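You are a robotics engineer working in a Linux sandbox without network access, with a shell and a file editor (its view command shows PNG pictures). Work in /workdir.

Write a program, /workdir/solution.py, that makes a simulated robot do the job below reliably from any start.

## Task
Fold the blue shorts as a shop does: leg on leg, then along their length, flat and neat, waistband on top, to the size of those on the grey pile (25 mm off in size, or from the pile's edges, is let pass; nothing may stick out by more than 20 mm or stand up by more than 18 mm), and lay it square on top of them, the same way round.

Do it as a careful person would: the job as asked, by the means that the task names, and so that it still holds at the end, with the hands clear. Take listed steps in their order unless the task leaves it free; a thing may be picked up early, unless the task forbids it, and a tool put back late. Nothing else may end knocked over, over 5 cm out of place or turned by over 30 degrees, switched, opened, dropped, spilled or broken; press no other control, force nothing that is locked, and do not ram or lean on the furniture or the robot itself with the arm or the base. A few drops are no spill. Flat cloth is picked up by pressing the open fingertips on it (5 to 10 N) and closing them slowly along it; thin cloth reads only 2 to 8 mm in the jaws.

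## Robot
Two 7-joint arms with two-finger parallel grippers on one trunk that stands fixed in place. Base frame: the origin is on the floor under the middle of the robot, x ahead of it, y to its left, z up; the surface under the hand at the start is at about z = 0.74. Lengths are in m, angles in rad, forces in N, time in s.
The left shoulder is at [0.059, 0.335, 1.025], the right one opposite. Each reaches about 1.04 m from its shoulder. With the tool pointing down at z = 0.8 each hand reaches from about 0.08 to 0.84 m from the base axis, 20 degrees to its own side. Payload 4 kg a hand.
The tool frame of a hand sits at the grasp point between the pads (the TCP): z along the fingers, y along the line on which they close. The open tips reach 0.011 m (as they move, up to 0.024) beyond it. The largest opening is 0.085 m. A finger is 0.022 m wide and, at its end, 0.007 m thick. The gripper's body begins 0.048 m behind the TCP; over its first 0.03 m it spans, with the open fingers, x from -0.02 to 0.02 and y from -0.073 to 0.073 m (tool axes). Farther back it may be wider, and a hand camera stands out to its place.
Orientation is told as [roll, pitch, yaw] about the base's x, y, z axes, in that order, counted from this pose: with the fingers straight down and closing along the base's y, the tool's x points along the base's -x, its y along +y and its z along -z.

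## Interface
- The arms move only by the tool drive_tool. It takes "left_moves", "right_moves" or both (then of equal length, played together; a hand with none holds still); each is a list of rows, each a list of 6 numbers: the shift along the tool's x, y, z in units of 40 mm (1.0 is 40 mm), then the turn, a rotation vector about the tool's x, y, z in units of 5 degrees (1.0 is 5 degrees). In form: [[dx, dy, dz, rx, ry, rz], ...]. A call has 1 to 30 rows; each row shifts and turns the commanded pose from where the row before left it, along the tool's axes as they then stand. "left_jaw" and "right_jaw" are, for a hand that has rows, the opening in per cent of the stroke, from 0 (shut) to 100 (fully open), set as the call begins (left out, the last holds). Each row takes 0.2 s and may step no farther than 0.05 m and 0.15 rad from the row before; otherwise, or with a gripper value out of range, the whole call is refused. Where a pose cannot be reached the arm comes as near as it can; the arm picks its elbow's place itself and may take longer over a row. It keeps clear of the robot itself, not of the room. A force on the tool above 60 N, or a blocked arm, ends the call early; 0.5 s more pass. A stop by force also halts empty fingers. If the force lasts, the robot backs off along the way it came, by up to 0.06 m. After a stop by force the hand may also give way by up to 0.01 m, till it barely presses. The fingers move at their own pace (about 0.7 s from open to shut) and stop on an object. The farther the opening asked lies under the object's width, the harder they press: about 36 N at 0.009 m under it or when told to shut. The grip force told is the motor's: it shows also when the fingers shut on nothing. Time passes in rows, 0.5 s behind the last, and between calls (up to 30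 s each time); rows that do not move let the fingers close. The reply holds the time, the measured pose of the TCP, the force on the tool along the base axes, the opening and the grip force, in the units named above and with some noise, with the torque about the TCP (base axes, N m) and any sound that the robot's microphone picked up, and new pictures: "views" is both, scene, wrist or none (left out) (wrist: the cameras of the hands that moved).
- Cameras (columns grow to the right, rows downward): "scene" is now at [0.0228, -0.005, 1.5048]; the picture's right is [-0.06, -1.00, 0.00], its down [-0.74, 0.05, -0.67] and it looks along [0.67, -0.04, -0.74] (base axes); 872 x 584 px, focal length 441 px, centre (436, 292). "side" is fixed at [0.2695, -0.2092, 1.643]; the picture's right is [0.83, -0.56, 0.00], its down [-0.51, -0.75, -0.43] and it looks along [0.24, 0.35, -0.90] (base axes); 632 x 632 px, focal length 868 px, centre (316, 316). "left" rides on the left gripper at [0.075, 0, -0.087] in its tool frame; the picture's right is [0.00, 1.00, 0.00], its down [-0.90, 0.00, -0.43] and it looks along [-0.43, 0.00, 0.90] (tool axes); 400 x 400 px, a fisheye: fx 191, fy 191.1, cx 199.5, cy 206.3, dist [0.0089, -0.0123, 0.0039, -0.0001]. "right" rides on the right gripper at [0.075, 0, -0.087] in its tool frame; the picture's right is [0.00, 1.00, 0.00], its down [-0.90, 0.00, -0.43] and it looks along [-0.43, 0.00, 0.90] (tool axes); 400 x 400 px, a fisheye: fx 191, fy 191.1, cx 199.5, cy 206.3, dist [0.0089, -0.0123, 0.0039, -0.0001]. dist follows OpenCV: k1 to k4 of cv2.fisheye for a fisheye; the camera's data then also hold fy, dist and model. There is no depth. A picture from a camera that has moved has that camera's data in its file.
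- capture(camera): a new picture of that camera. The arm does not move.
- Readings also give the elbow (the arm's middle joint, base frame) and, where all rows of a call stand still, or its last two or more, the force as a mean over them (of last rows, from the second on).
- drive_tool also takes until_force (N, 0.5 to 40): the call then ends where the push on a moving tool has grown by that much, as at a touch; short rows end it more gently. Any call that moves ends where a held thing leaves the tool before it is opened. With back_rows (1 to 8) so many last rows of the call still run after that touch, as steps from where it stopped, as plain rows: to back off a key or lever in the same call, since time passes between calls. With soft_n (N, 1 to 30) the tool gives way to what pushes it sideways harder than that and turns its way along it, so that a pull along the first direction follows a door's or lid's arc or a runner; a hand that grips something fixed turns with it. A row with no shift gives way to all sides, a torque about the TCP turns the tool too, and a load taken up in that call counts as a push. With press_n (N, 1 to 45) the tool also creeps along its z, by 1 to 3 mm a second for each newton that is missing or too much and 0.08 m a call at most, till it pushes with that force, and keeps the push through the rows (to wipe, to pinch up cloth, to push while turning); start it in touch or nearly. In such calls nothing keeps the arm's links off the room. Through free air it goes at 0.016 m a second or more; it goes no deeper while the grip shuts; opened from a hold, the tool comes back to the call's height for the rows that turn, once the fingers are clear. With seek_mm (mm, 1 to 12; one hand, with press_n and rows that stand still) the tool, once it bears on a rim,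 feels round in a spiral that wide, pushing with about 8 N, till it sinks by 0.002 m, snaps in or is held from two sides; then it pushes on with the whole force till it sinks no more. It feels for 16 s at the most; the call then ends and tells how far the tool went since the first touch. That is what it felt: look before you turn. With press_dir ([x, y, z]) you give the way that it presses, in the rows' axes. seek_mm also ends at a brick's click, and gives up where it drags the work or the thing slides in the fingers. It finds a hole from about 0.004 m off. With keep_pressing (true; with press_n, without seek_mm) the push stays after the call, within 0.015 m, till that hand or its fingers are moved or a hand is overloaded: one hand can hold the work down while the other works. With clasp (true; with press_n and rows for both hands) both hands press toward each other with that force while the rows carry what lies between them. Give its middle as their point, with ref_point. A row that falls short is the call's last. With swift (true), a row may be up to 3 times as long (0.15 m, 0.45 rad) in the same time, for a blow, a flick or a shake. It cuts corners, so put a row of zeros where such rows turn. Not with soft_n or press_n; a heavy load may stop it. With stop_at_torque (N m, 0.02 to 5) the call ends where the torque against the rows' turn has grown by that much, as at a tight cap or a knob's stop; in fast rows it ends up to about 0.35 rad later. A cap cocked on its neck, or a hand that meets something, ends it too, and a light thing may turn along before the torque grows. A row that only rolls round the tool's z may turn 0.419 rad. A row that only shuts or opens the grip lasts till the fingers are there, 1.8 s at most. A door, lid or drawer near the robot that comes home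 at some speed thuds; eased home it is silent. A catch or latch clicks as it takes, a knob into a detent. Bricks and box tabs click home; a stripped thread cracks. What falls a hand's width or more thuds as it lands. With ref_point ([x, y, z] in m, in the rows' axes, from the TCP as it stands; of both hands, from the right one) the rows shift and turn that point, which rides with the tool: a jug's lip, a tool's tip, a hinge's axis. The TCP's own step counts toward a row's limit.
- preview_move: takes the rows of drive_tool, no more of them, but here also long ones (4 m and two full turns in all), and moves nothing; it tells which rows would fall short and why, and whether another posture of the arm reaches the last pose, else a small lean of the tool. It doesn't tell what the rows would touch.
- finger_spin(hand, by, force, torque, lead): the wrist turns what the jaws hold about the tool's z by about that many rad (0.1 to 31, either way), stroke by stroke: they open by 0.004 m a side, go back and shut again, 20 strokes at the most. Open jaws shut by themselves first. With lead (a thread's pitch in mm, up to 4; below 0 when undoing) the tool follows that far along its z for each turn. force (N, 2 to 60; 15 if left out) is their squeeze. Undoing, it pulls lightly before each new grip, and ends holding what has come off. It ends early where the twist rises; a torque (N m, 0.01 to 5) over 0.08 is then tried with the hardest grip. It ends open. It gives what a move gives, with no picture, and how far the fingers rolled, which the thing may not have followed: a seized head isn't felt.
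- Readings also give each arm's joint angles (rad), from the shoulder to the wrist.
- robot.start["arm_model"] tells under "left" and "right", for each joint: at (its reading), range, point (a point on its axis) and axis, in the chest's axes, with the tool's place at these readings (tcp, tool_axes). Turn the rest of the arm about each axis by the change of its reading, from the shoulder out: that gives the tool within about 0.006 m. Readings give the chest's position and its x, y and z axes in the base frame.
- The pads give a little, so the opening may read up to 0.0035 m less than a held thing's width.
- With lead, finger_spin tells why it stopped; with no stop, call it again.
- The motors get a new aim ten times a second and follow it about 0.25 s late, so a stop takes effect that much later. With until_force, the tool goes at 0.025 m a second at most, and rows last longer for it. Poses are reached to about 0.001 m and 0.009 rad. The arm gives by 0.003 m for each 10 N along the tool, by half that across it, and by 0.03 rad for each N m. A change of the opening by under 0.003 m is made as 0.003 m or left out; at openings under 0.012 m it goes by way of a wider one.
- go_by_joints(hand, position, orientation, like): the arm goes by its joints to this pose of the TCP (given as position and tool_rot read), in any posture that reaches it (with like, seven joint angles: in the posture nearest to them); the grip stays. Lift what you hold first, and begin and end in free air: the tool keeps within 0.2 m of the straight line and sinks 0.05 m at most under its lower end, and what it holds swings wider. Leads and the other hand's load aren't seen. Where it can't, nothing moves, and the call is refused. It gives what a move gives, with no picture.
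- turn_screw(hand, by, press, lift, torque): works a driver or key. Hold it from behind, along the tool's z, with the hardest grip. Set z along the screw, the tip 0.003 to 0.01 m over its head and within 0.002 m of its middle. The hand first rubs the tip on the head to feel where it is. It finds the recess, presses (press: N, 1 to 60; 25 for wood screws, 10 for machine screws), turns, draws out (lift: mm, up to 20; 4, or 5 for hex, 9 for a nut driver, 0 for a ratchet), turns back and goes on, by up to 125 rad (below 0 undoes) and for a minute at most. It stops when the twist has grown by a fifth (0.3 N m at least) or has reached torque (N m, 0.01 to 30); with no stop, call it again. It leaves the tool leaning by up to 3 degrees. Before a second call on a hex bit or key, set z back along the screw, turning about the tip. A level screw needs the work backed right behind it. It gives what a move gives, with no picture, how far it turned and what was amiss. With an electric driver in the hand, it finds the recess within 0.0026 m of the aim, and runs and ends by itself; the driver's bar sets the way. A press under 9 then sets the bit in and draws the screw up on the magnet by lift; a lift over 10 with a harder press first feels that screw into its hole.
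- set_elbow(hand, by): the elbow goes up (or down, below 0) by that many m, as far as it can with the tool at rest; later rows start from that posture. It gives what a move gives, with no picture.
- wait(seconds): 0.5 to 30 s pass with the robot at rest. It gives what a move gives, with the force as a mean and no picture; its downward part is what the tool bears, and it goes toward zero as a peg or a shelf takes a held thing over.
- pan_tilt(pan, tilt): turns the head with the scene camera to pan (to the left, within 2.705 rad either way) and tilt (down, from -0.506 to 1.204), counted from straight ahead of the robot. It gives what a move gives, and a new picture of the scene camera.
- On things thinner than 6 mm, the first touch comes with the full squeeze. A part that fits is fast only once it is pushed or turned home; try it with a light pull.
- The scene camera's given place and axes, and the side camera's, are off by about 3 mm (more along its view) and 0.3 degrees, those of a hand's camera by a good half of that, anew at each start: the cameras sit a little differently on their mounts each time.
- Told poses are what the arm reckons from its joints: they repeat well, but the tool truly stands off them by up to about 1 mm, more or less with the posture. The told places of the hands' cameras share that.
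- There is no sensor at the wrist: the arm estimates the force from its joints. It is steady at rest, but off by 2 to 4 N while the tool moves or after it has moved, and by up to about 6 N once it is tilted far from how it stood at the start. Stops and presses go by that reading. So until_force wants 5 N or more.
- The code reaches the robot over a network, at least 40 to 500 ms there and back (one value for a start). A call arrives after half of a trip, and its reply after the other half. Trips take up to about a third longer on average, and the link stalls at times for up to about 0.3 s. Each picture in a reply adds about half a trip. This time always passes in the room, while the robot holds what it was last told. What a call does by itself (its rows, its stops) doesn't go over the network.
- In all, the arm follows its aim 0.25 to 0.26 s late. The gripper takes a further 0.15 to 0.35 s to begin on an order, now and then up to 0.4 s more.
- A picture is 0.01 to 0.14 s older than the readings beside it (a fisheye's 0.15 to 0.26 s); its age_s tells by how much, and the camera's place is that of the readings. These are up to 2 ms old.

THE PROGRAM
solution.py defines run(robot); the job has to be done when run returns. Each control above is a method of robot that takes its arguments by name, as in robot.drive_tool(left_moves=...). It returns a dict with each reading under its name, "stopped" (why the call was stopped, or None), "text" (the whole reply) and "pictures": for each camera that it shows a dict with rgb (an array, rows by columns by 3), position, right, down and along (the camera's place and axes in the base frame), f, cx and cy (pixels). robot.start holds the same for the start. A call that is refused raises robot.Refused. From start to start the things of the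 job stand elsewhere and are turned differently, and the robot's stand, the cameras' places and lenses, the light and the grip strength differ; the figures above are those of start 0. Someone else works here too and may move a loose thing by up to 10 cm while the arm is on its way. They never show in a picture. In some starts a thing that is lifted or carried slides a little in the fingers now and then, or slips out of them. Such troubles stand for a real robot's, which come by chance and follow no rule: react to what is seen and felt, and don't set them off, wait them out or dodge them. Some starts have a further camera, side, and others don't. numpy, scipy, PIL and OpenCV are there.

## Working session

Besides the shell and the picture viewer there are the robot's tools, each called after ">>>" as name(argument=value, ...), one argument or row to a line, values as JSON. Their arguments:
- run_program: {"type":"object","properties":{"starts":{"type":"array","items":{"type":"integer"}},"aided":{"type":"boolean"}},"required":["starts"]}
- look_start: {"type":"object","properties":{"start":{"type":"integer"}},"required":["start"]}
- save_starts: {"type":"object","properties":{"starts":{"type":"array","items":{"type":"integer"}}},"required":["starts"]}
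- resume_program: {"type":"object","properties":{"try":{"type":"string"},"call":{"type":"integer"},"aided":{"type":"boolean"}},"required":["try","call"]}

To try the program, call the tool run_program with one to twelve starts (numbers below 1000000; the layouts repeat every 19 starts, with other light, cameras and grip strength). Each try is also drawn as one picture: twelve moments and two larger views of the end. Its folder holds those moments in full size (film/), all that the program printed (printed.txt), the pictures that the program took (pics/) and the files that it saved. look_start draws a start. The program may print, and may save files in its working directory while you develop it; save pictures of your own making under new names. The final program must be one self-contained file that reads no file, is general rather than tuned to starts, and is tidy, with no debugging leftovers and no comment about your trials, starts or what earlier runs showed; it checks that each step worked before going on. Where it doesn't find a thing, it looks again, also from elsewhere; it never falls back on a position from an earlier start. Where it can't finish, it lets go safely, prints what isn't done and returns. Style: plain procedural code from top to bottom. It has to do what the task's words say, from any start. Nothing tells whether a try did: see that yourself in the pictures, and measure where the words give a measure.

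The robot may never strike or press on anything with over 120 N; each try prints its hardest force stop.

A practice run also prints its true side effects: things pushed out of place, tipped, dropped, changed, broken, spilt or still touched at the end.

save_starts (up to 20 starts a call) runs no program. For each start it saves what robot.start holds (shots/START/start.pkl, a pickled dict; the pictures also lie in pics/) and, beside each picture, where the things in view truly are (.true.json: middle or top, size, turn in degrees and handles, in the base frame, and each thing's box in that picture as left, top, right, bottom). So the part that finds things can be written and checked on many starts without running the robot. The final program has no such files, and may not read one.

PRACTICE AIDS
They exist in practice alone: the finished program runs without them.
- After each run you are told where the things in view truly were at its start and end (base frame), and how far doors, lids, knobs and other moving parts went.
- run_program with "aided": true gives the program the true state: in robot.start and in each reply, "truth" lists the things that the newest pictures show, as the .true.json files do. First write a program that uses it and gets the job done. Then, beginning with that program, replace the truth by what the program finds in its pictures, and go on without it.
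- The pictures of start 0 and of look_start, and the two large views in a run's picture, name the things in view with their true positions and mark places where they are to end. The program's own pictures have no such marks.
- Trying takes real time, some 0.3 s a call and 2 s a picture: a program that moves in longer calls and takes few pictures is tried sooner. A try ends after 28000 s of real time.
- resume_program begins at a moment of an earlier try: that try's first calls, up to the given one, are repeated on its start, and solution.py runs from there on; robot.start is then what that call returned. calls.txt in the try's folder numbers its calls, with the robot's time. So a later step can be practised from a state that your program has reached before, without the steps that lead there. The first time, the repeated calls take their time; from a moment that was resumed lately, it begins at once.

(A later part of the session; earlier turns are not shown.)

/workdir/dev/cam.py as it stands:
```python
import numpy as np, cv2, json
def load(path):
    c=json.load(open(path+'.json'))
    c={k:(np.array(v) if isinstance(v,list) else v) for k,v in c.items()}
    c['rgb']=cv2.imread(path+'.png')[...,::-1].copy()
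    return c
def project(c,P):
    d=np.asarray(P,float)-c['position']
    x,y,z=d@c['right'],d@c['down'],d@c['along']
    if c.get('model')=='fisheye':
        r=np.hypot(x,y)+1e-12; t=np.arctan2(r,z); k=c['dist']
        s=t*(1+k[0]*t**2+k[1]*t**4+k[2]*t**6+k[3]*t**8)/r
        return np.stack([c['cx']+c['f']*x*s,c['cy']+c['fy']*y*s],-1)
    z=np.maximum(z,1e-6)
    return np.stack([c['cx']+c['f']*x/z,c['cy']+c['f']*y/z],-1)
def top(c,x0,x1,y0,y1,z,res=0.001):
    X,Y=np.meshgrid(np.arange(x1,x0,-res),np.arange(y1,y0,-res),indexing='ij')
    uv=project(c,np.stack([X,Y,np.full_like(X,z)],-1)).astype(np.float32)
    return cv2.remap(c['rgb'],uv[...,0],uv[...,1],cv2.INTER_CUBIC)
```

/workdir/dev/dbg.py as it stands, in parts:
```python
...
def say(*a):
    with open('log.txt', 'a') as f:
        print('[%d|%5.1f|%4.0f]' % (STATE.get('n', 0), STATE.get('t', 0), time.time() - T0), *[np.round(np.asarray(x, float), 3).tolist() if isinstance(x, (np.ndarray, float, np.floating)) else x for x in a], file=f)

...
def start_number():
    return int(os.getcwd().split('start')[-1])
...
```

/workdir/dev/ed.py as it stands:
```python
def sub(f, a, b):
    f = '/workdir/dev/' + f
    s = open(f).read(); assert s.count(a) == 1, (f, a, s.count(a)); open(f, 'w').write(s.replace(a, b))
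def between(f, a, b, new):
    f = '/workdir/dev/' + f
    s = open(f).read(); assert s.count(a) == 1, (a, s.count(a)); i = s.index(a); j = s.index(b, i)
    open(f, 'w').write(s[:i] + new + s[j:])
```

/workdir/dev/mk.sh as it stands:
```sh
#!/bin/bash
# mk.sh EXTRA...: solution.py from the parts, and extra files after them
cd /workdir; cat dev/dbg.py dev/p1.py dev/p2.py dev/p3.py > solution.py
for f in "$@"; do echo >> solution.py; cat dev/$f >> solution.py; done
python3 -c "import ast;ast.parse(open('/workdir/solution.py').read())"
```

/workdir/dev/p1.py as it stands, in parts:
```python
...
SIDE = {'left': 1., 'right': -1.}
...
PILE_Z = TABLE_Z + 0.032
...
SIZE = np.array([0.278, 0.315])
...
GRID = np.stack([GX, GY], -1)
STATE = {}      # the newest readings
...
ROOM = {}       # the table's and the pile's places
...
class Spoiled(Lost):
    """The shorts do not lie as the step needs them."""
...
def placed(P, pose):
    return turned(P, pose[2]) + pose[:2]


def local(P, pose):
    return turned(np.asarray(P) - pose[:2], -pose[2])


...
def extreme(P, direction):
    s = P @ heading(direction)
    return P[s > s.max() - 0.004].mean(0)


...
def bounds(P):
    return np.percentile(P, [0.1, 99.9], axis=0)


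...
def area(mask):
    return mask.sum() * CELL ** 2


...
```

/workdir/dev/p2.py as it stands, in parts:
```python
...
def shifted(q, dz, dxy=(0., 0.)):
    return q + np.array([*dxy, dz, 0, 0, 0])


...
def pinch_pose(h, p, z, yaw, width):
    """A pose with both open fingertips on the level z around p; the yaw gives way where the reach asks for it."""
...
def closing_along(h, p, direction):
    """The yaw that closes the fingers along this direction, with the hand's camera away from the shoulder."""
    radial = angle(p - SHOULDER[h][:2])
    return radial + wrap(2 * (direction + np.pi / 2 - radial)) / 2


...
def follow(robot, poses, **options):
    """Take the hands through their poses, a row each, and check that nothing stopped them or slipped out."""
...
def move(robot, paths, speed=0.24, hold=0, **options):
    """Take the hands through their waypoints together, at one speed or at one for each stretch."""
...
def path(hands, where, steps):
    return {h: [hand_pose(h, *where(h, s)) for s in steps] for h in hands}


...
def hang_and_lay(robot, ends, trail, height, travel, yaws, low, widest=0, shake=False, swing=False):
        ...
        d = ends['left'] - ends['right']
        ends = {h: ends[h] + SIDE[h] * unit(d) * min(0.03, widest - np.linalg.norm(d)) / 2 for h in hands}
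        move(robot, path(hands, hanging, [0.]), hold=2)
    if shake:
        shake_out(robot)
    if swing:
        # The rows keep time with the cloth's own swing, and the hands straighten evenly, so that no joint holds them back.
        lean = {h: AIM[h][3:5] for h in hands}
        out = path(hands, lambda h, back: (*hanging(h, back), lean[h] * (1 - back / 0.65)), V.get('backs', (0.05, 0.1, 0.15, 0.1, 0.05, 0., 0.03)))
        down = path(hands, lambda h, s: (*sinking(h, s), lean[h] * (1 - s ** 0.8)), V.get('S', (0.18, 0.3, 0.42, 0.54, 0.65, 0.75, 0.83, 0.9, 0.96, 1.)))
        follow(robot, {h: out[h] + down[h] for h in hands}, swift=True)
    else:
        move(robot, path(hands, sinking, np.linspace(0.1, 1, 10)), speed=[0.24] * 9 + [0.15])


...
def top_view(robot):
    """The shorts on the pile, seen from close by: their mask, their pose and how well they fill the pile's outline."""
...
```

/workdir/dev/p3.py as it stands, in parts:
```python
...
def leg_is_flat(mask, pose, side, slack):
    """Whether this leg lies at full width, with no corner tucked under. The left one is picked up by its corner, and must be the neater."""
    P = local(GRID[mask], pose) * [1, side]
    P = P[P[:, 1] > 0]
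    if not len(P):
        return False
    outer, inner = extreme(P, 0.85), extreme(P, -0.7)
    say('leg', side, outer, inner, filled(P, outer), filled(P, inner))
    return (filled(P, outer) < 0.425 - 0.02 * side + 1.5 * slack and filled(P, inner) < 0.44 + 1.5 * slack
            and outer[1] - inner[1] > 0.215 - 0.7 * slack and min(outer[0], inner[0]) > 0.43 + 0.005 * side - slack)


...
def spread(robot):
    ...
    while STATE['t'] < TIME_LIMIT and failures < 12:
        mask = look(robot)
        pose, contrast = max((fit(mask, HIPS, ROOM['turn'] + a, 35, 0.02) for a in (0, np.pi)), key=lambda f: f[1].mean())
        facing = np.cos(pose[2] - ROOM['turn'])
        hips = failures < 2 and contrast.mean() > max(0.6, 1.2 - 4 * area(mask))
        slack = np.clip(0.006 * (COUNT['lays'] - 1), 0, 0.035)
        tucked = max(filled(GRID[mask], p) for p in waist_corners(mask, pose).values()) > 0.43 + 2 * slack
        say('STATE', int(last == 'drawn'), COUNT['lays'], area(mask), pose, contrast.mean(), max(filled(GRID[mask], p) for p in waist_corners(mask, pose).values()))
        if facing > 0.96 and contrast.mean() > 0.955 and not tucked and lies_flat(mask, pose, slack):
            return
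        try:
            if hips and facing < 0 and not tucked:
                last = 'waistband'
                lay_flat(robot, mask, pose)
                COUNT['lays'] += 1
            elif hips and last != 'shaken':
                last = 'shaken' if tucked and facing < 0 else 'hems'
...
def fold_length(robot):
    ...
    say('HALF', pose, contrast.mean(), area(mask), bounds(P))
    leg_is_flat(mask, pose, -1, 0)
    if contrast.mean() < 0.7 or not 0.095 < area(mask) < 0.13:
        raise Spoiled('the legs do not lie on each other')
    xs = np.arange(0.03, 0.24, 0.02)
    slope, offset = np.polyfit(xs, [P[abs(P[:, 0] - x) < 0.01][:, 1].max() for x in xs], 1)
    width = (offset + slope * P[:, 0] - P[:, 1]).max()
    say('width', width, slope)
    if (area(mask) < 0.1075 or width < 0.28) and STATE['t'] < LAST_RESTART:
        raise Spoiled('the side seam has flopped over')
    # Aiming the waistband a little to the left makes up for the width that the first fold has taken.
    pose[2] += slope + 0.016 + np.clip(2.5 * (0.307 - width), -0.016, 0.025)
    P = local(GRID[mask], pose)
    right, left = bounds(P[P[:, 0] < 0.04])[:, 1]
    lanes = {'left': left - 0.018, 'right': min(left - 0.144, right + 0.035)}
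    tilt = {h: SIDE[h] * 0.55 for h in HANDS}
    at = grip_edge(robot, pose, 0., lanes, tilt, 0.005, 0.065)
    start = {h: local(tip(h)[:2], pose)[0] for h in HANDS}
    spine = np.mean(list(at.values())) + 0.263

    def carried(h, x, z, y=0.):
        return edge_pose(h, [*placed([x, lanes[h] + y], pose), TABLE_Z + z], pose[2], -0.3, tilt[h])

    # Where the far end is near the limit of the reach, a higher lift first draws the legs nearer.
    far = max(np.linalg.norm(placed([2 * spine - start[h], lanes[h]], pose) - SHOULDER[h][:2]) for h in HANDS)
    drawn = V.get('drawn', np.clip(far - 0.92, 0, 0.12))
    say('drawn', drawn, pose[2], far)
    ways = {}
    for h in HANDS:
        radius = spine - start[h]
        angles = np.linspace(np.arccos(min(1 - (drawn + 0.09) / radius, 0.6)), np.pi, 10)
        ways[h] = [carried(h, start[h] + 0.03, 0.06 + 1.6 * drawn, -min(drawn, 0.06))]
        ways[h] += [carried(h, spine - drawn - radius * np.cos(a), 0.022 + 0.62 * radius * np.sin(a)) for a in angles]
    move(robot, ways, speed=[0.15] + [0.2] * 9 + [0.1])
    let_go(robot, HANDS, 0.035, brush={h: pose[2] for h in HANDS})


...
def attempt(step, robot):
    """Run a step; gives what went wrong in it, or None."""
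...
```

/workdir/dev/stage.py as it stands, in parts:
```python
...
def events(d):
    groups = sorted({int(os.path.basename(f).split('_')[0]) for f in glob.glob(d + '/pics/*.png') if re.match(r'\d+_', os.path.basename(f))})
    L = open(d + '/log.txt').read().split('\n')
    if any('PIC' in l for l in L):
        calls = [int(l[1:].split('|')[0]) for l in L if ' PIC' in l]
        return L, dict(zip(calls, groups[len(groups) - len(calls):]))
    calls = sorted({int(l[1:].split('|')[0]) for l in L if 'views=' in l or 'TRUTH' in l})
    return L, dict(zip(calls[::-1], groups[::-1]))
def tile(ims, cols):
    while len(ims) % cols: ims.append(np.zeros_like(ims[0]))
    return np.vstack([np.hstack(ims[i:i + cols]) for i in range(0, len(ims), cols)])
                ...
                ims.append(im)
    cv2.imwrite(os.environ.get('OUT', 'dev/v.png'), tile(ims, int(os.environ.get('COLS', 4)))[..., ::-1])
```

```bash
cd /workdir; for d in runs/03[346]_start*; do grep -q RESULT $d/log.txt && echo -n "${d:5} " && grep -B4 RESULT $d/log.txt | grep TRUTH | tail -1 | cut -d']' -f2- | cut -c1-170; done; python3 - <<'E'
import json,glob
f=sorted(glob.glob('/workdir/shots/0/pics/*scene*.true.json')+glob.glob('/workdir/shots/0/*.true.json'))[0]
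print(json.dumps(json.load(open(f)))[:2500])
E
```

```text
033_start100     TRUTH 0.807 0.3 [[0.682, -0.678, 0.771], [0.686, -0.676, 0.784], [0.739, -0.557, 0.785], [0.709, -0.555, 0.796]] [0.7, -0.398, 0.796] [[0.703, -0.387, 0.783], [0.465,
033_start101     TRUTH 0.813 0.29 [[0.6, -0.645, 0.79], [0.61, -0.645, 0.78], [0.613, -0.514, 0.804], [0.637, -0.514, 0.786]] [0.559, -0.364, 0.792] [[0.552, -0.356, 0.793], [0.34, -0
033_start103     TRUTH 0.809 0.3 [[0.588, -0.562, 0.79], [0.595, -0.522, 0.773], [0.686, -0.442, 0.802], [0.708, -0.446, 0.776]] [0.716, -0.278, 0.797] [[0.486, -0.234, 0.786], [0.434
033_start104     TRUTH 0.806 0.3 [[0.673, -0.247, 0.774], [0.692, -0.297, 0.769], [0.731, -0.182, 0.789], [0.7, -0.166, 0.787]] [0.678, -0.018, 0.8] [[0.684, -0.014, 0.784], [0.451, -
033_start107     TRUTH 0.808 0.3 [[0.735, -0.571, 0.776], [0.717, -0.568, 0.776], [0.747, -0.435, 0.8], [0.776, -0.432, 0.784]] [0.712, -0.28, 0.791] [[0.715, -0.279, 0.786], [0.482, 
033_start108     TRUTH 0.81 0.3 [[0.698, -0.238, 0.783], [0.774, -0.109, 0.775], [0.765, -0.094, 0.807], [0.797, -0.073, 0.786]] [0.739, 0.082, 0.796] [[0.743, 0.083, 0.79], [0.515, 0
033_start110     TRUTH 0.811 0.3 [[0.775, -0.61, 0.781], [0.78, -0.595, 0.808], [0.778, -0.475, 0.791], [0.752, -0.476, 0.804]] [0.701, -0.315, 0.792] [[0.702, -0.315, 0.78], [0.48, -
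033_start112     TRUTH 0.808 0.32 [[0.432, -0.273, 0.784], [0.53, -0.214, 0.788], [0.566, -0.161, 0.8], [0.591, -0.166, 0.789]] [0.632, -0.004, 0.792] [[0.417, 0.089, 0.788], [0.302, 
033_start96     TRUTH 0.811 0.3 [[0.706, -0.657, 0.771], [0.716, -0.683, 0.796], [0.757, -0.541, 0.777], [0.718, -0.534, 0.791]] [0.687, -0.38, 0.793] [[0.695, -0.383, 0.789], [0.453
033_start99     TRUTH 0.808 0.3 [[0.467, -0.601, 0.787], [0.479, -0.613, 0.785], [0.543, -0.485, 0.79], [0.511, -0.488, 0.799]] [0.516, -0.316, 0.798] [[0.521, -0.317, 0.783], [0.282
034_start117     TRUTH 0.804 0.3 [[0.697, -0.681, 0.778], [0.701, -0.656, 0.766], [0.707, -0.543, 0.804], [0.727, -0.526, 0.78]] [0.654, -0.378, 0.796] [[0.659, -0.378, 0.79], [0.435,
034_start123     TRUTH 0.807 0.29 [[0.626, -0.453, 0.8], [0.666, -0.448, 0.778], [0.708, -0.367, 0.79], [0.727, -0.335, 0.791]] [0.707, -0.191, 0.789] [[0.711, -0.19, 0.785], [0.476, 
034_start125     TRUTH 0.806 0.3 [[0.752, -0.615, 0.78], [0.755, -0.597, 0.772], [0.778, -0.479, 0.806], [0.797, -0.474, 0.786]] [0.748, -0.308, 0.8] [[0.751, -0.301, 0.787], [0.523, 
034_start127     TRUTH 0.803 0.29 [[0.737, -0.483, 0.781], [0.738, -0.473, 0.746], [0.771, -0.36, 0.8], [0.798, -0.348, 0.787]] [0.764, -0.179, 0.798] [[0.764, -0.179, 0.798], [0.544,
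034_start128     TRUTH 0.806 0.31 [[0.814, -0.509, 0.785], [0.755, -0.557, 0.787], [0.82, -0.434, 0.79], [0.794, -0.442, 0.791]] [0.73, -0.285, 0.801] [[0.738, -0.286, 0.796], [0.516,
034_start131     TRUTH 0.807 0.31 [[0.478, -0.484, 0.789], [0.488, -0.456, 0.774], [0.55, -0.334, 0.803], [0.579, -0.343, 0.785]] [0.539, -0.172, 0.797] [[0.543, -0.167, 0.782], [0.30
034_start133     TRUTH 0.811 0.29 [[0.553, -0.613, 0.789], [0.521, -0.579, 0.776], [0.602, -0.498, 0.804], [0.621, -0.51, 0.791]] [0.631, -0.349, 0.786] [[0.39, -0.314, 0.787], [0.371
034_start150     TRUTH 0.812 0.3 [[0.458, -0.472, 0.807], [0.492, -0.459, 0.78], [0.543, -0.33, 0.797], [0.571, -0.312, 0.786]] [0.535, -0.17, 0.795] [[0.539, -0.158, 0.78], [0.308, -
036_start152     TRUTH 0.812 0.29 [[0.554, -0.617, 0.774], [0.558, -0.597, 0.756], [0.592, -0.49, 0.801], [0.615, -0.517, 0.781]] [0.616, -0.344, 0.789] [[0.398, -0.298, 0.794], [0.36
036_start155     TRUTH 0.811 0.3 [[0.698, -0.652, 0.771], [0.692, -0.673, 0.781], [0.725, -0.551, 0.785], [0.697, -0.536, 0.8]] [0.681, -0.391, 0.794] [[0.682, -0.384, 0.784], [0.448,
036_start161     TRUTH 0.805 0.31 [[0.709, -0.462, 0.784], [0.685, -0.496, 0.773], [0.743, -0.36, 0.796], [0.715, -0.359, 0.794]] [0.71, -0.192, 0.803] [[0.718, -0.189, 0.788], [0.487
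036_start162     TRUTH 0.815 0.29 [[0.826, -0.562, 0.767], [0.82, -0.543, 0.786], [0.823, -0.438, 0.787], [0.808, -0.442, 0.798]] [0.759, -0.279, 0.796] [[0.763, -0.268, 0.784], [0.54
036_start165     TRUTH 0.805 0.31 [[0.706, -0.524, 0.77], [0.724, -0.46, 0.779], [0.77, -0.381, 0.796], [0.791, -0.357, 0.782]] [0.768, -0.197, 0.801] [[0.779, -0.197, 0.789], [0.542,
036_start166     TRUTH 0.808 0.31 [[0.799, -0.551, 0.774], [0.793, -0.573, 0.784], [0.824, -0.44, 0.788], [0.782, -0.44, 0.8]] [0.742, -0.285, 0.8] [[0.742, -0.285, 0.8], [0.517, -0.3
036_start169     TRUTH 0.809 0.33 [[0.524, -0.425, 0.773], [0.484, -0.5, 0.781], [0.565, -0.38, 0.784], [0.529, -0.375, 0.804]] [0.552, -0.205, 0.792] [[0.553, -0.205, 0.78], [0.315, 
036_start181     TRUTH 0.805 0.31 [[0.824, -0.585, 0.792], [0.837, -0.503, 0.782], [0.811, -0.438, 0.805], [0.844, -0.424, 0.779]] [0.778, -0.271, 0.798] [[0.776, -0.268, 0.798], [0.5
036_start185     TRUTH 0.811 0.3 [[0.824, -0.551, 0.766], [0.828, -0.568, 0.764], [0.832, -0.428, 0.786], [0.804, -0.45, 0.805]] [0.738, -0.288, 0.8] [[0.746, -0.277, 0.788], [0.532, 
036_start200     TRUTH 0.812 0.29 [[0.817, -0.547, 0.79], [0.832, -0.503, 0.779], [0.811, -0.448, 0.808], [0.833, -0.417, 0.789]] [0.763, -0.288, 0.79] [[0.767, -0.278, 0.785], [0.551
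{"time_s": 0.0, "things": [{"name": "blue shorts", "centre": [0.492, -0.053, 0.769], "corners": [[0.444, 0.074, 0.741], [0.361, -0.104, 0.741], [0.516, -0.177, 0.752], [0.615, 0.041, 0.742]], "top_z": 0.829, "own_corners": [[0.429, 0.019, 0.748], [0.402, -0.095, 0.741], [0.562, -0.084, 0.742], [0.478, 0.045, 0.745]], "lies_open": 0.2, "neck": [0.581, 0.02, 0.742], "box": [377, 313, 504, 434]}, {"name": "folded grey shorts", "centre": [0.49, -0.463, 0.764], "size": [0.317, 0.278, 0.016], "yaw": -97.0, "tilt": 0, "foot_top_z": [0.756, 0.772], "box": [558, 302, 733, 426]}, {"name": "folded grey shorts", "centre": [0.483, -0.467, 0.748], "size": [0.317, 0.278, 0.016], "yaw": -100.0, "tilt": 0, "foot_top_z": [0.737, 0.758], "box": [568, 311, 728, 429]}]}
```

```bash
cd /workdir; python3 - <<'E'
import glob,cv2,numpy as np,sys
sys.path.insert(0,'dev')
from stage import *
ims=[]
for s in (152,155,161,162,165,166,169,181,185,200):
    d='runs/036_start%d'%s
    L,ev=events(d)
    i=[k for k,l in enumerate(L) if '] SIDE' in l]
    if not i: continue
    n=int(L[i[-1]][1:].split('|')[0])
    ks=[k for k in sorted(ev) if k>n][:1]
    for k in ks:
        im=cv2.imread('%s/pics/%03d_left.png'%(d,ev[k]))
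        im=cv2.resize(im[100:260,70:330],None,fx=2.4,fy=2.4,interpolation=cv2.INTER_CUBIC)
        cv2.putText(im,str(s),(4,18),0,0.6,(0,0,255),2); ims.append(im)
cv2.imwrite('dev/v.png',tile(ims,3))
E
```

```text
(no output)
```

View /workdir/dev/v.png

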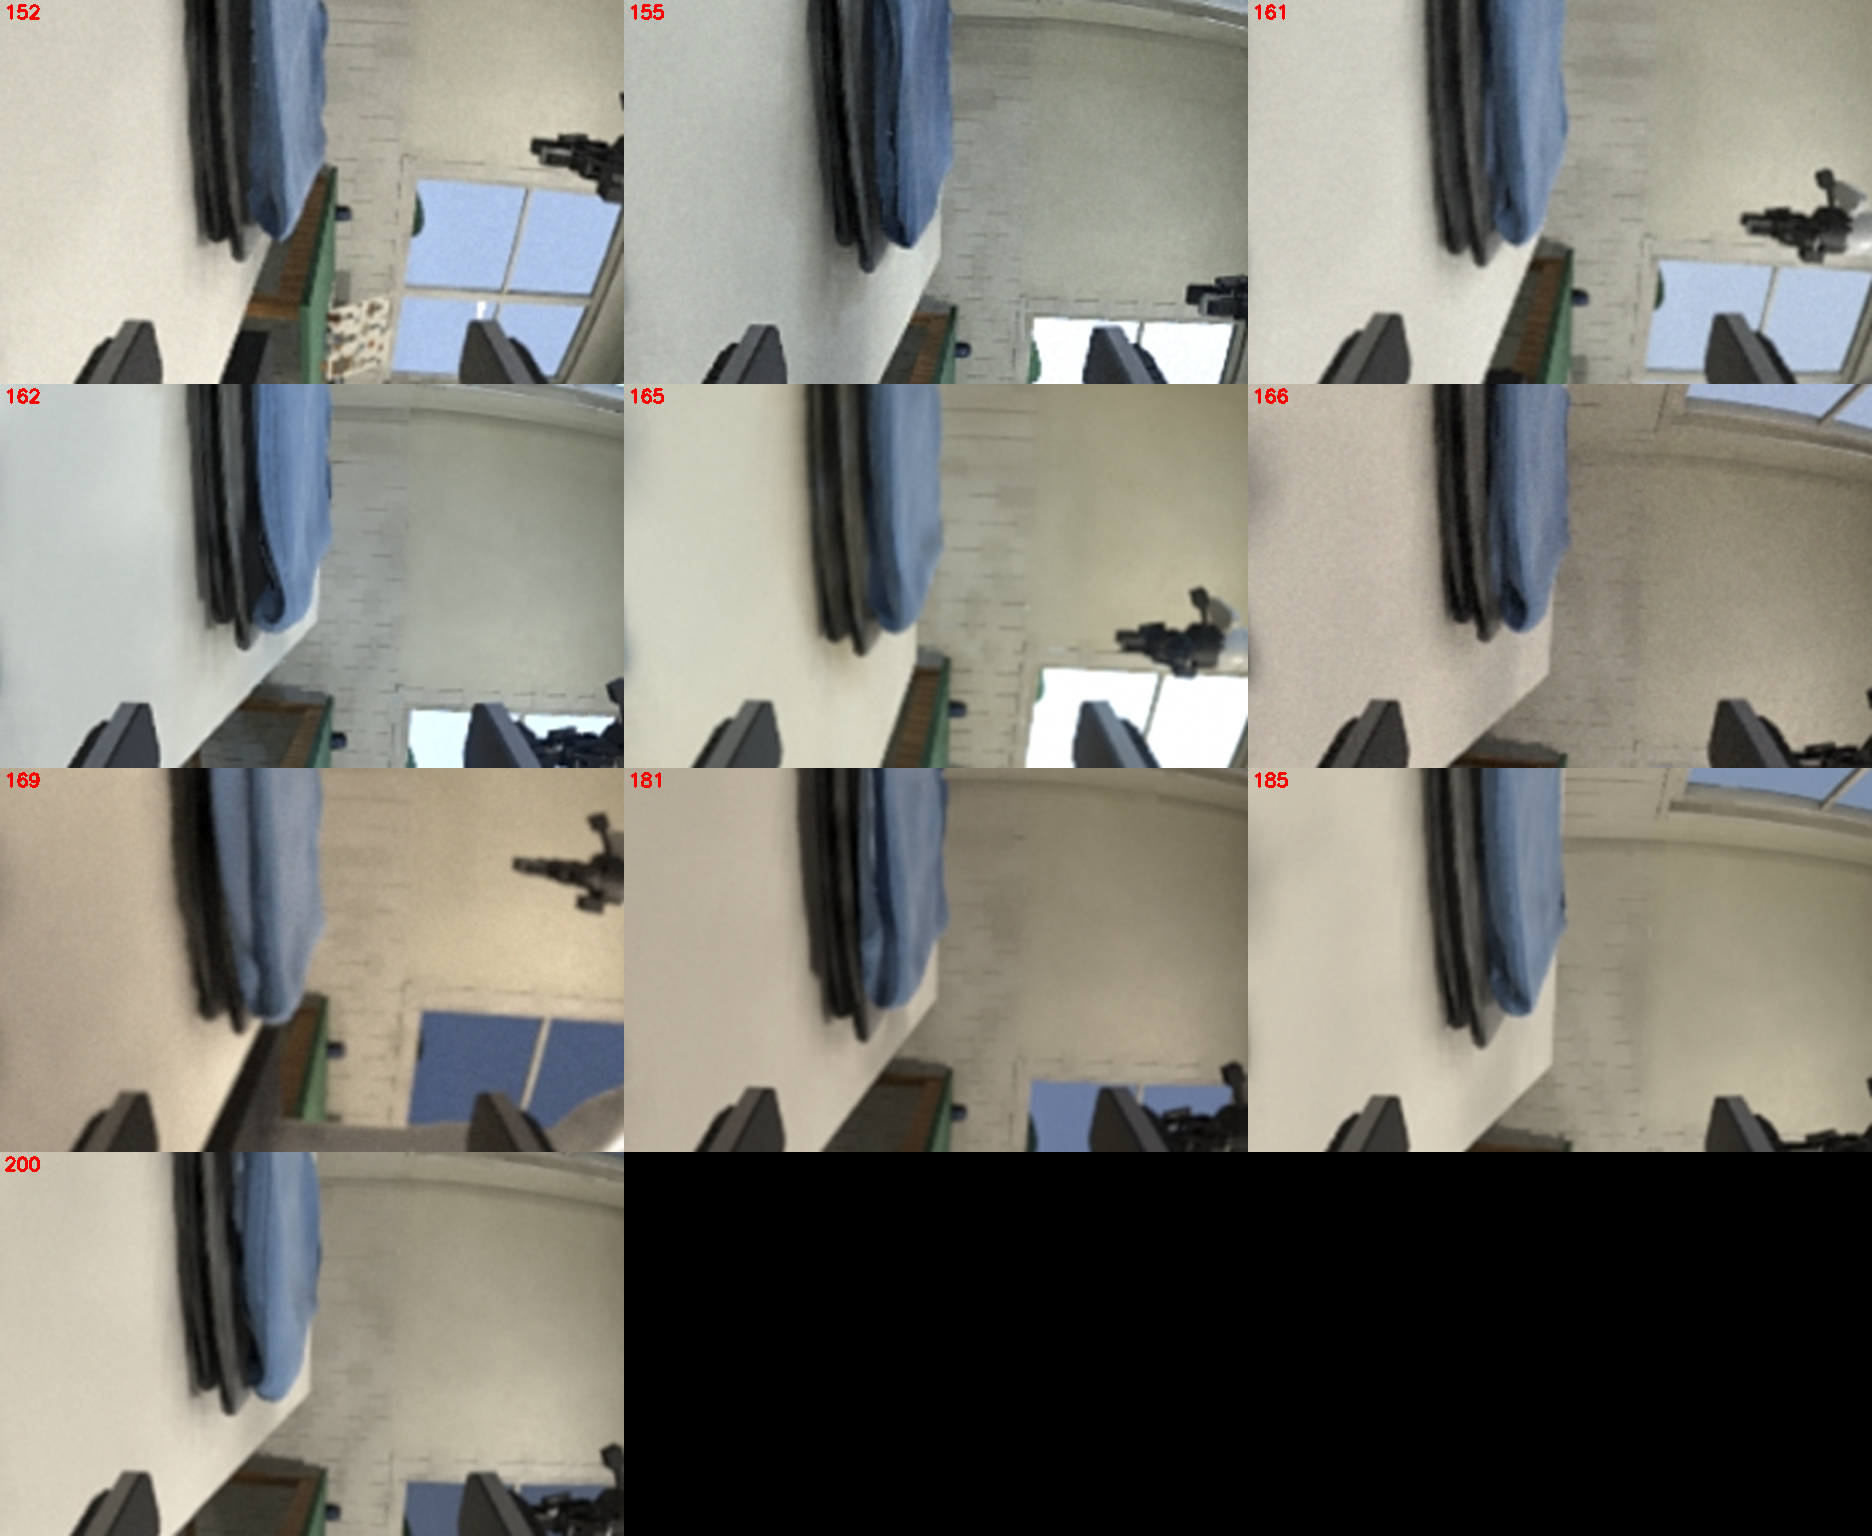

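```bash
cd /workdir; python3 - <<'E'
import glob,cv2,numpy as np,sys
sys.path.insert(0,'dev')
from stage import *
ims=[]
for s in (152,155,161,162,165,166,169,181,185,200):
    d='runs/036_start%d'%s
    L,ev=events(d)
    i=[k for k,l in enumerate(L) if '] SIDE' in l]
    if not i: continue
    n=int(L[i[-1]][1:].split('|')[0])
    ks=[k for k in sorted(ev) if k>n][:1]
    for k in ks:
        im=cv2.imread('%s/pics/%03d_left.png'%(d,ev[k]))
        im=cv2.rotate(im[5:230,130:230],cv2.ROTATE_90_COUNTERCLOCKWISE)
        im=cv2.resize(im,None,fx=4,fy=3,interpolation=cv2.INTER_CUBIC)
        im=np.clip(im*1.25,0,255).astype(np.uint8)
        cv2.putText(im,str(s),(4,18),0,0.6,(0,0,255),2); ims.append(im)
cv2.imwrite('dev/v.png',tile(ims,2))
E
```

```text
(no output)
```

View /workdir/dev/v.png

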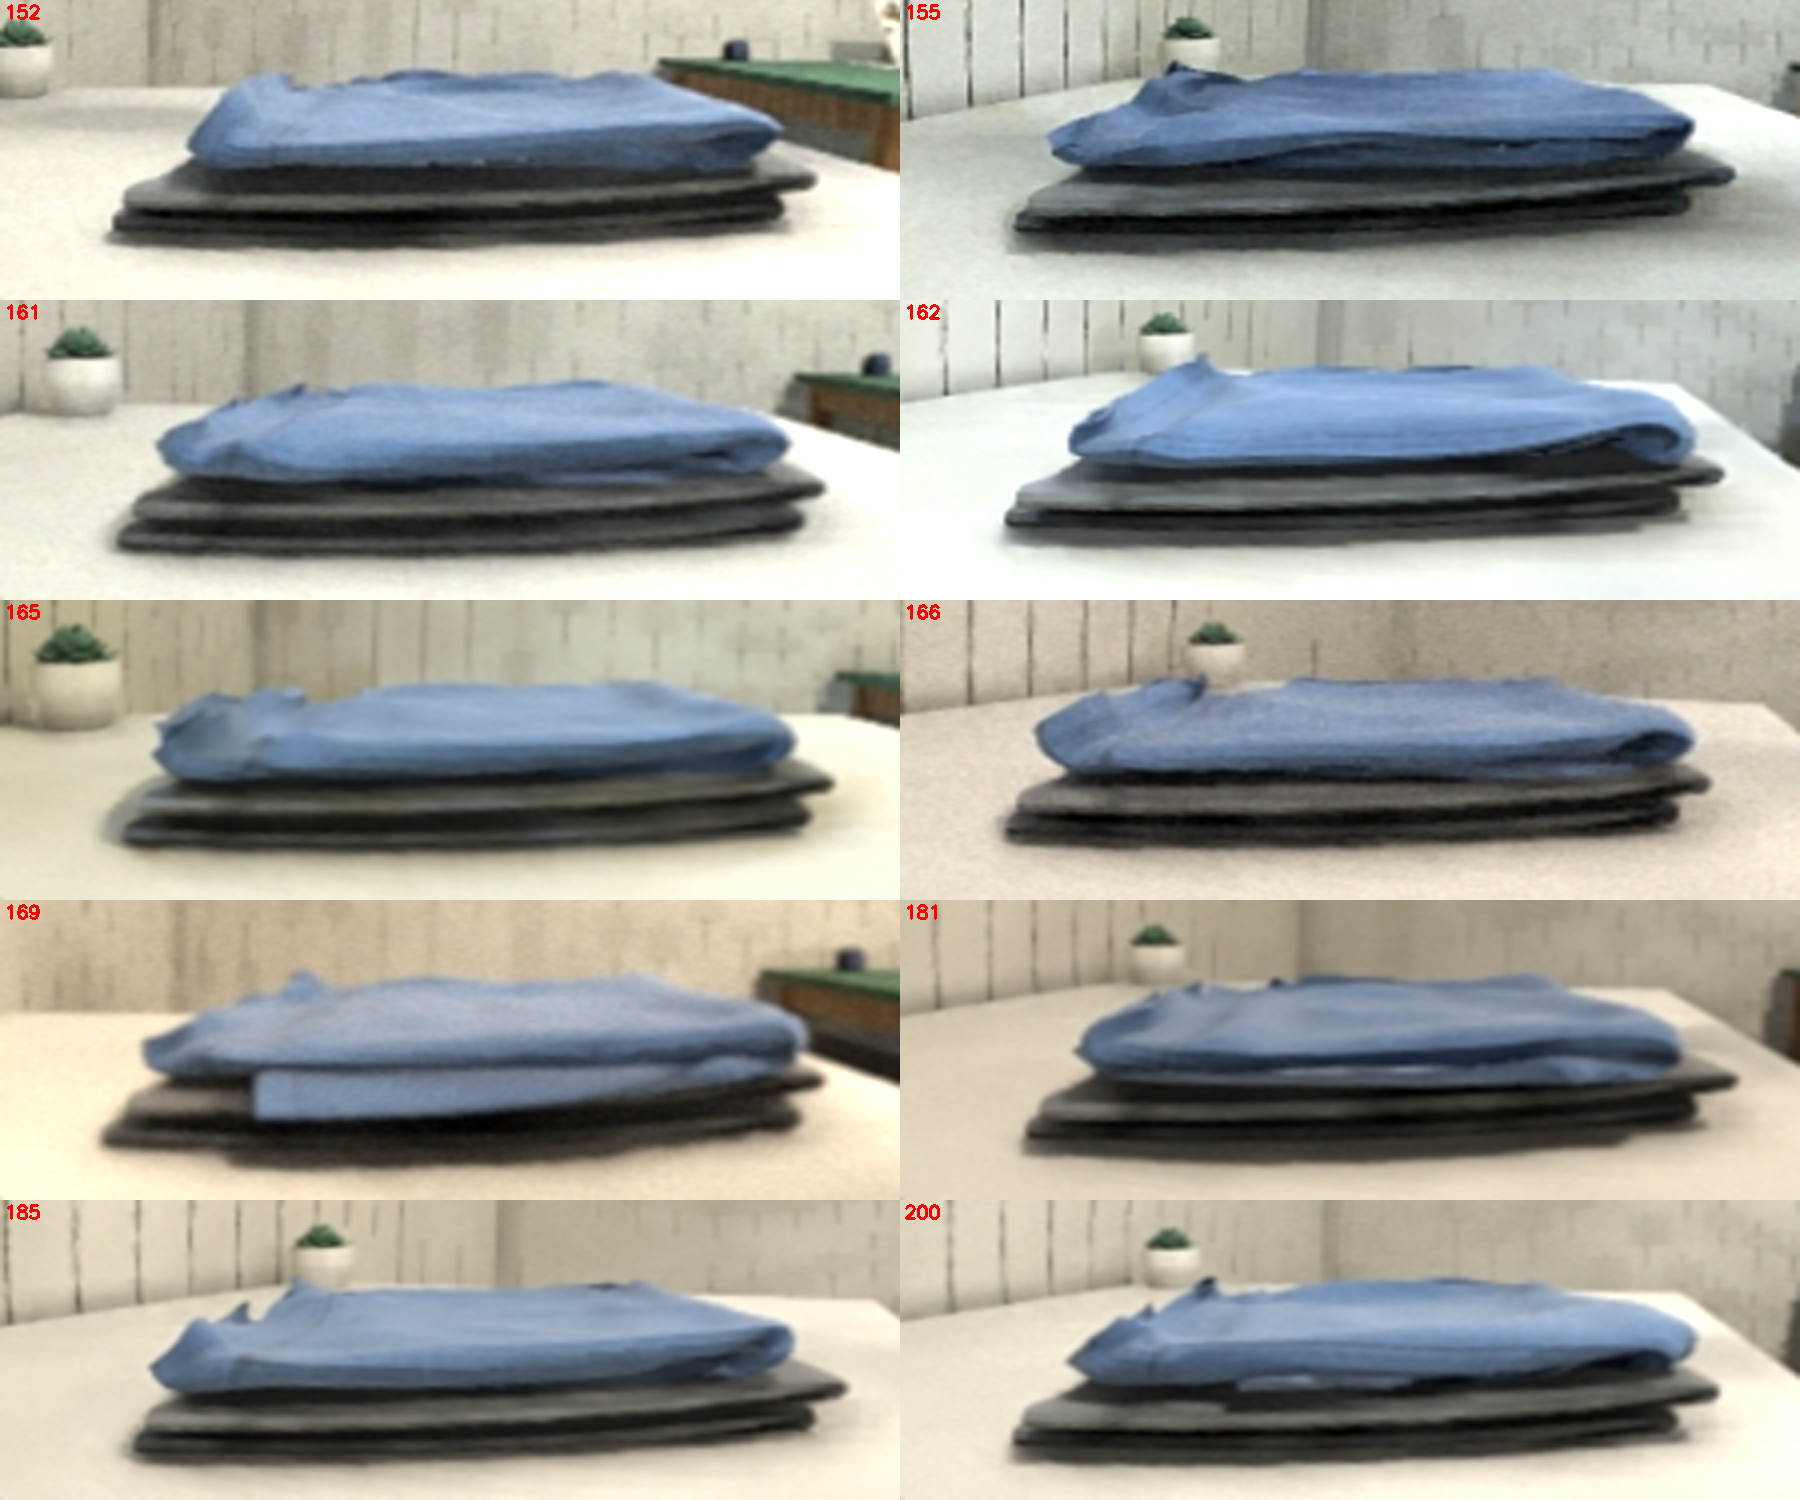

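```bash
cd /workdir/dev; cat > e10.py <<'E'
from ed import *
sub('p2.py', "V.get('backs', (0.05, 0.1, 0.15, 0.1, 0.05, 0., 0.03))", "(0.05, 0.1, 0.15, 0.1, 0.05, 0., 0.03)")
sub('p2.py', "V.get('S', (0.18, 0.3, 0.42, 0.54, 0.65, 0.75, 0.83, 0.9, 0.96, 1.))", "(0.18, 0.3, 0.42, 0.54, 0.65, 0.75, 0.83, 0.9, 0.96, 1.)")
sub('p3.py', "V.get('drawn', np.clip(far - 0.92, 0, 0.12))", "np.clip(far - 0.93, 0, 0.12)")
sub('p3.py', "0.06 + 1.6 * drawn", "0.06 + 0.52 * np.sqrt(drawn)")
sub('p3.py', "+ 0.263", "+ 0.266")
sub('p3.py', "contrast.mean() > 0.955 and not tucked", "contrast.mean() > 0.955 - slack and not tucked")
sub('p3.py', "            and outer[1] - inner[1] > 0.215 - 0.7 * slack and", "            and outer[1] > 0.265 - 0.005 * side - slack and outer[1] - inner[1] > 0.215 - 0.7 * slack\n            and")
sub('p3.py', '''    if (area(mask) < 0.1075 or width < 0.28) and STATE['t'] < LAST_RESTART:
        raise Spoiled('the side seam has flopped over')''', '''    if STATE['t'] < LAST_RESTART and not (0.1075 < area(mask) < 0.1225 and width > 0.28):
        raise Spoiled('the upper leg does not cover the lower one evenly')''')
E
python3 e10.py; cat > x10.py <<'E'
# ---- practice only
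TIME_LIMIT, LAST_RESTART = 330, 170
_inspect = inspect
def pats(robot, spots, pose, z=0.012):
    rows = []
    for p in placed(np.array(spots), pose):
        q = pinch_pose('right', p, PILE_Z + z, closing_along('right', p, pose[2]), 0.014)
        rows += [shifted(q, 0.04), shifted(q, 0.012), q, q, shifted(q, 0.04)]
    move(robot, {'right': [shifted(rows[0], 0.03), rows[0]]}, speed=0.3, right_jaw=17)
    follow(robot, {'right': rows}, swift=True)
    move(robot, {'right': [shifted(rows[-1], 0.1)]}, views='scene')
def pat_test(robot):
    mask, pose, contrast = top_view(robot)
    P = local(GRID[mask], pose)
    ye = bounds(P[P[:, 0] > 0.095])[0, 1]
    xe = lambda y: P[abs(P[:, 1] - y) < 0.015][:, 0].max()
    hem = extreme(P, -0.9)
    groups = {'end': [(xe(ye + 0.03) - dx, ye + dy) for dx, dy in ((0.012, 0.01), (0.012, 0.038), (0.04, 0.038), (0.04, 0.01))],
              'band': [(xe(y) - 0.025, y) for y in np.linspace(ye + 0.065, 0.135, 5)],
              'hem': [hem + d for d in ((-0.012, 0.012), (-0.012, 0.04), (-0.04, 0.02))],
              'spine': [(bounds(P)[0, 0] + 0.018, y) for y in np.linspace(-0.09, 0.125, 6)]}
    order = ['end', 'band', 'hem', 'spine'] if start_number() % 2 else ['spine', 'hem', 'band', 'end']
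    say('PAT none', STATE['T']['top_z'])
    for k in order:
        pats(robot, groups[k], pose)
        say('PAT', k, STATE['T']['top_z'])
    pats(robot, groups['end'], pose, 0.007)
    say('PAT deep', STATE['T']['top_z'])
    mask, pose, contrast = top_view(robot)
    low, high = bounds(local(GRID[mask], ROOM['pile']))
    say('AFTER', STATE['T']['top_z'], contrast, np.array([low + SIZE / 2, high - SIZE / 2]))
def inspect(robot):
    try: _inspect(robot)
    finally: attempt(pat_test, robot)
E
cd ..; cat > dev/x10d.py <<'E'
STATE['T'] = {'top_z': 0.8}
E
dev/mk.sh x10.py x10d.py dry0.py; cd dev; python3 t_dry.py 0 3 10 13 14 2>&1 | cut -c1-160; grep -E 'PAT|AFTER' /tmp/fake/x_start10/log.txt
```

```text
The shorts lie folded on the pile.
The shorts lie folded on the pile.
The shorts lie folded on the pile.
0 CRASH ] for h, qs in poses.items()}, **options)
  File "/workdir/solution.py", line 1191, in drive
    r = _drive(robot, {h: [lift(q) for q in qs] for h, qs in poses.items()}, **options)
  File "/workdir/solution.py", line 401, in drive
    reply = note(robot.drive_tool(**rows, **options))
                 ~~~~~~~~~~~~~~~~^^^^^^^^^^^^^^^^^^^
  File "/workdir/dev/fake.py", line 30, in drive_tool
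    assert np.linalg.norm(d) <= 0.05 * k and np.linalg.norm(a) <= 0.15 * k, (d, a, swift)
           ^^^^^^^^^^^^^^^^^^^^^^^^^^^^^^^^^^^^^^^^^^^^^^^^^^^^^^^^^^^^^^^
AssertionError: (array([-4.30000000e-02, -3.60462125e-17, -2.38697950e-17]), array([ 1.74393425e-15, -1.40506715e-31, -3.14159265e+00]), True)

3 t=220 calls 110
    [42| 73.0|   1] hem -0.304 0.032 [0.824, -0.261, 0.783, 0.875, -0.682, 0.671]
    [54| 94.7|   2] drawn 0.0 0.018 0.868
    [61|110.6|   2] PUSH right [0.596, -0.747, -0.262] [0.586, -0.561, 0.368] [0.54, -0.897, 0.764, 0.189, -0.019, -1.928] [0.631, -0.715, 0.758, 0.035, 0.095, 
    [65|122.4|   2] GOAL [0.586, -0.561, 0.368] 0.19
    [92|179.6|   3] PAT hem 0.8
    [102|202.5|   3] PUSH right [0.586, -0.561, 0.368] [0.596, -0.747, -0.262] [0.543, -0.394, 0.759, 0.198, -0.513, -1.203] [0.66, -0.586, 0.759, -0.142, -0.53
    [109|218.8|   3] BACK [-0.0, 0.0] -0.001 0.996 0.075
10 t=221 calls 109
    [42| 75.0|   1] hem -0.303 0.048 [0.922, -0.169, 0.797, 1.01, -0.59, 0.44]
    [54| 97.1|   2] drawn 0.051 0.023 0.981
    [61|113.8|   2] PUSH right [0.721, -0.601, -0.105] [0.698, -0.451, 0.405] [0.689, -0.758, 0.767, 0.254, -0.003, -1.771] [0.747, -0.603, 0.764, 0.178, 0.056,
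    [65|125.0|   2] GOAL [0.698, -0.451, 0.405] 0.19
    [89|174.8|   3] PAT hem 0.8
    [102|204.7|   3] PUSH right [0.698, -0.451, 0.405] [0.721, -0.601, -0.105] [0.649, -0.286, 0.759, 0.217, -0.505, -1.166] [0.758, -0.432, 0.763, 0.032, -0.56
    [108|219.2|   3] BACK [-0.0, -0.0] -0.003 0.995 0.074
13 CRASH ] for h, qs in poses.items()}, **options)
  File "/workdir/solution.py", line 1191, in drive
    r = _drive(robot, {h: [lift(q) for q in qs] for h, qs in poses.items()}, **options)
  File "/workdir/solution.py", line 401, in drive
    reply = note(robot.drive_tool(**rows, **options))
                 ~~~~~~~~~~~~~~~~^^^^^^^^^^^^^^^^^^^
  File "/workdir/dev/fake.py", line 30, in drive_tool
    assert np.linalg.norm(d) <= 0.05 * k and np.linalg.norm(a) <= 0.15 * k, (d, a, swift)
           ^^^^^^^^^^^^^^^^^^^^^^^^^^^^^^^^^^^^^^^^^^^^^^^^^^^^^^^^^^^^^^^
AssertionError: (array([-4.30000000e-02,  1.10979003e-17, -2.38697950e-17]), array([ 1.74393425e-15,  1.45150254e-31, -3.14159265e+00]), True)

14 t=193 calls 98
    [42| 73.6|   1] hem -0.304 0.018 [0.866, -0.162, 0.772, 0.817, -0.504, 0.592]
    [54| 95.9|   1] drawn 0.0 0.018 0.928
    [61|112.4|   2] GOAL [0.699, -0.47, 0.419] 0.19
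    [85|162.6|   2] PAT hem 0.8
[83|157.4|   2] PAT none 0.8
[86|167.6|   2] PAT spine 0.8
[89|174.8|   3] PAT hem 0.8
[92|183.6|   3] PAT band 0.8
[95|191.4|   3] PAT end 0.8
[98|198.8|   3] PAT deep 0.8
[101|203.1|   3] AFTER 0.8 0.996 [[0.002, 0.007], [-0.005, -0.002]]
```

```bash
cd /workdir; sed -i "s/closing_along('right', p, pose\[2\]), 0.014/pose[2], 0.014/" dev/x10.py; dev/mk.sh x10.py x10d.py dry0.py; (cd dev; python3 t_dry.py 0 3 4 10 13 14 7 2>&1 | grep -E 'CRASH|t=|LOST|NO |CLOSE' | cut -c1-160); dev/mk.sh x10.py
```

```text
0 t=187 calls 98
3 t=220 calls 110
4 t=187 calls 98
10 t=220 calls 109
13 t=230 calls 115
14 t=192 calls 98
7 t=189 calls 98
```

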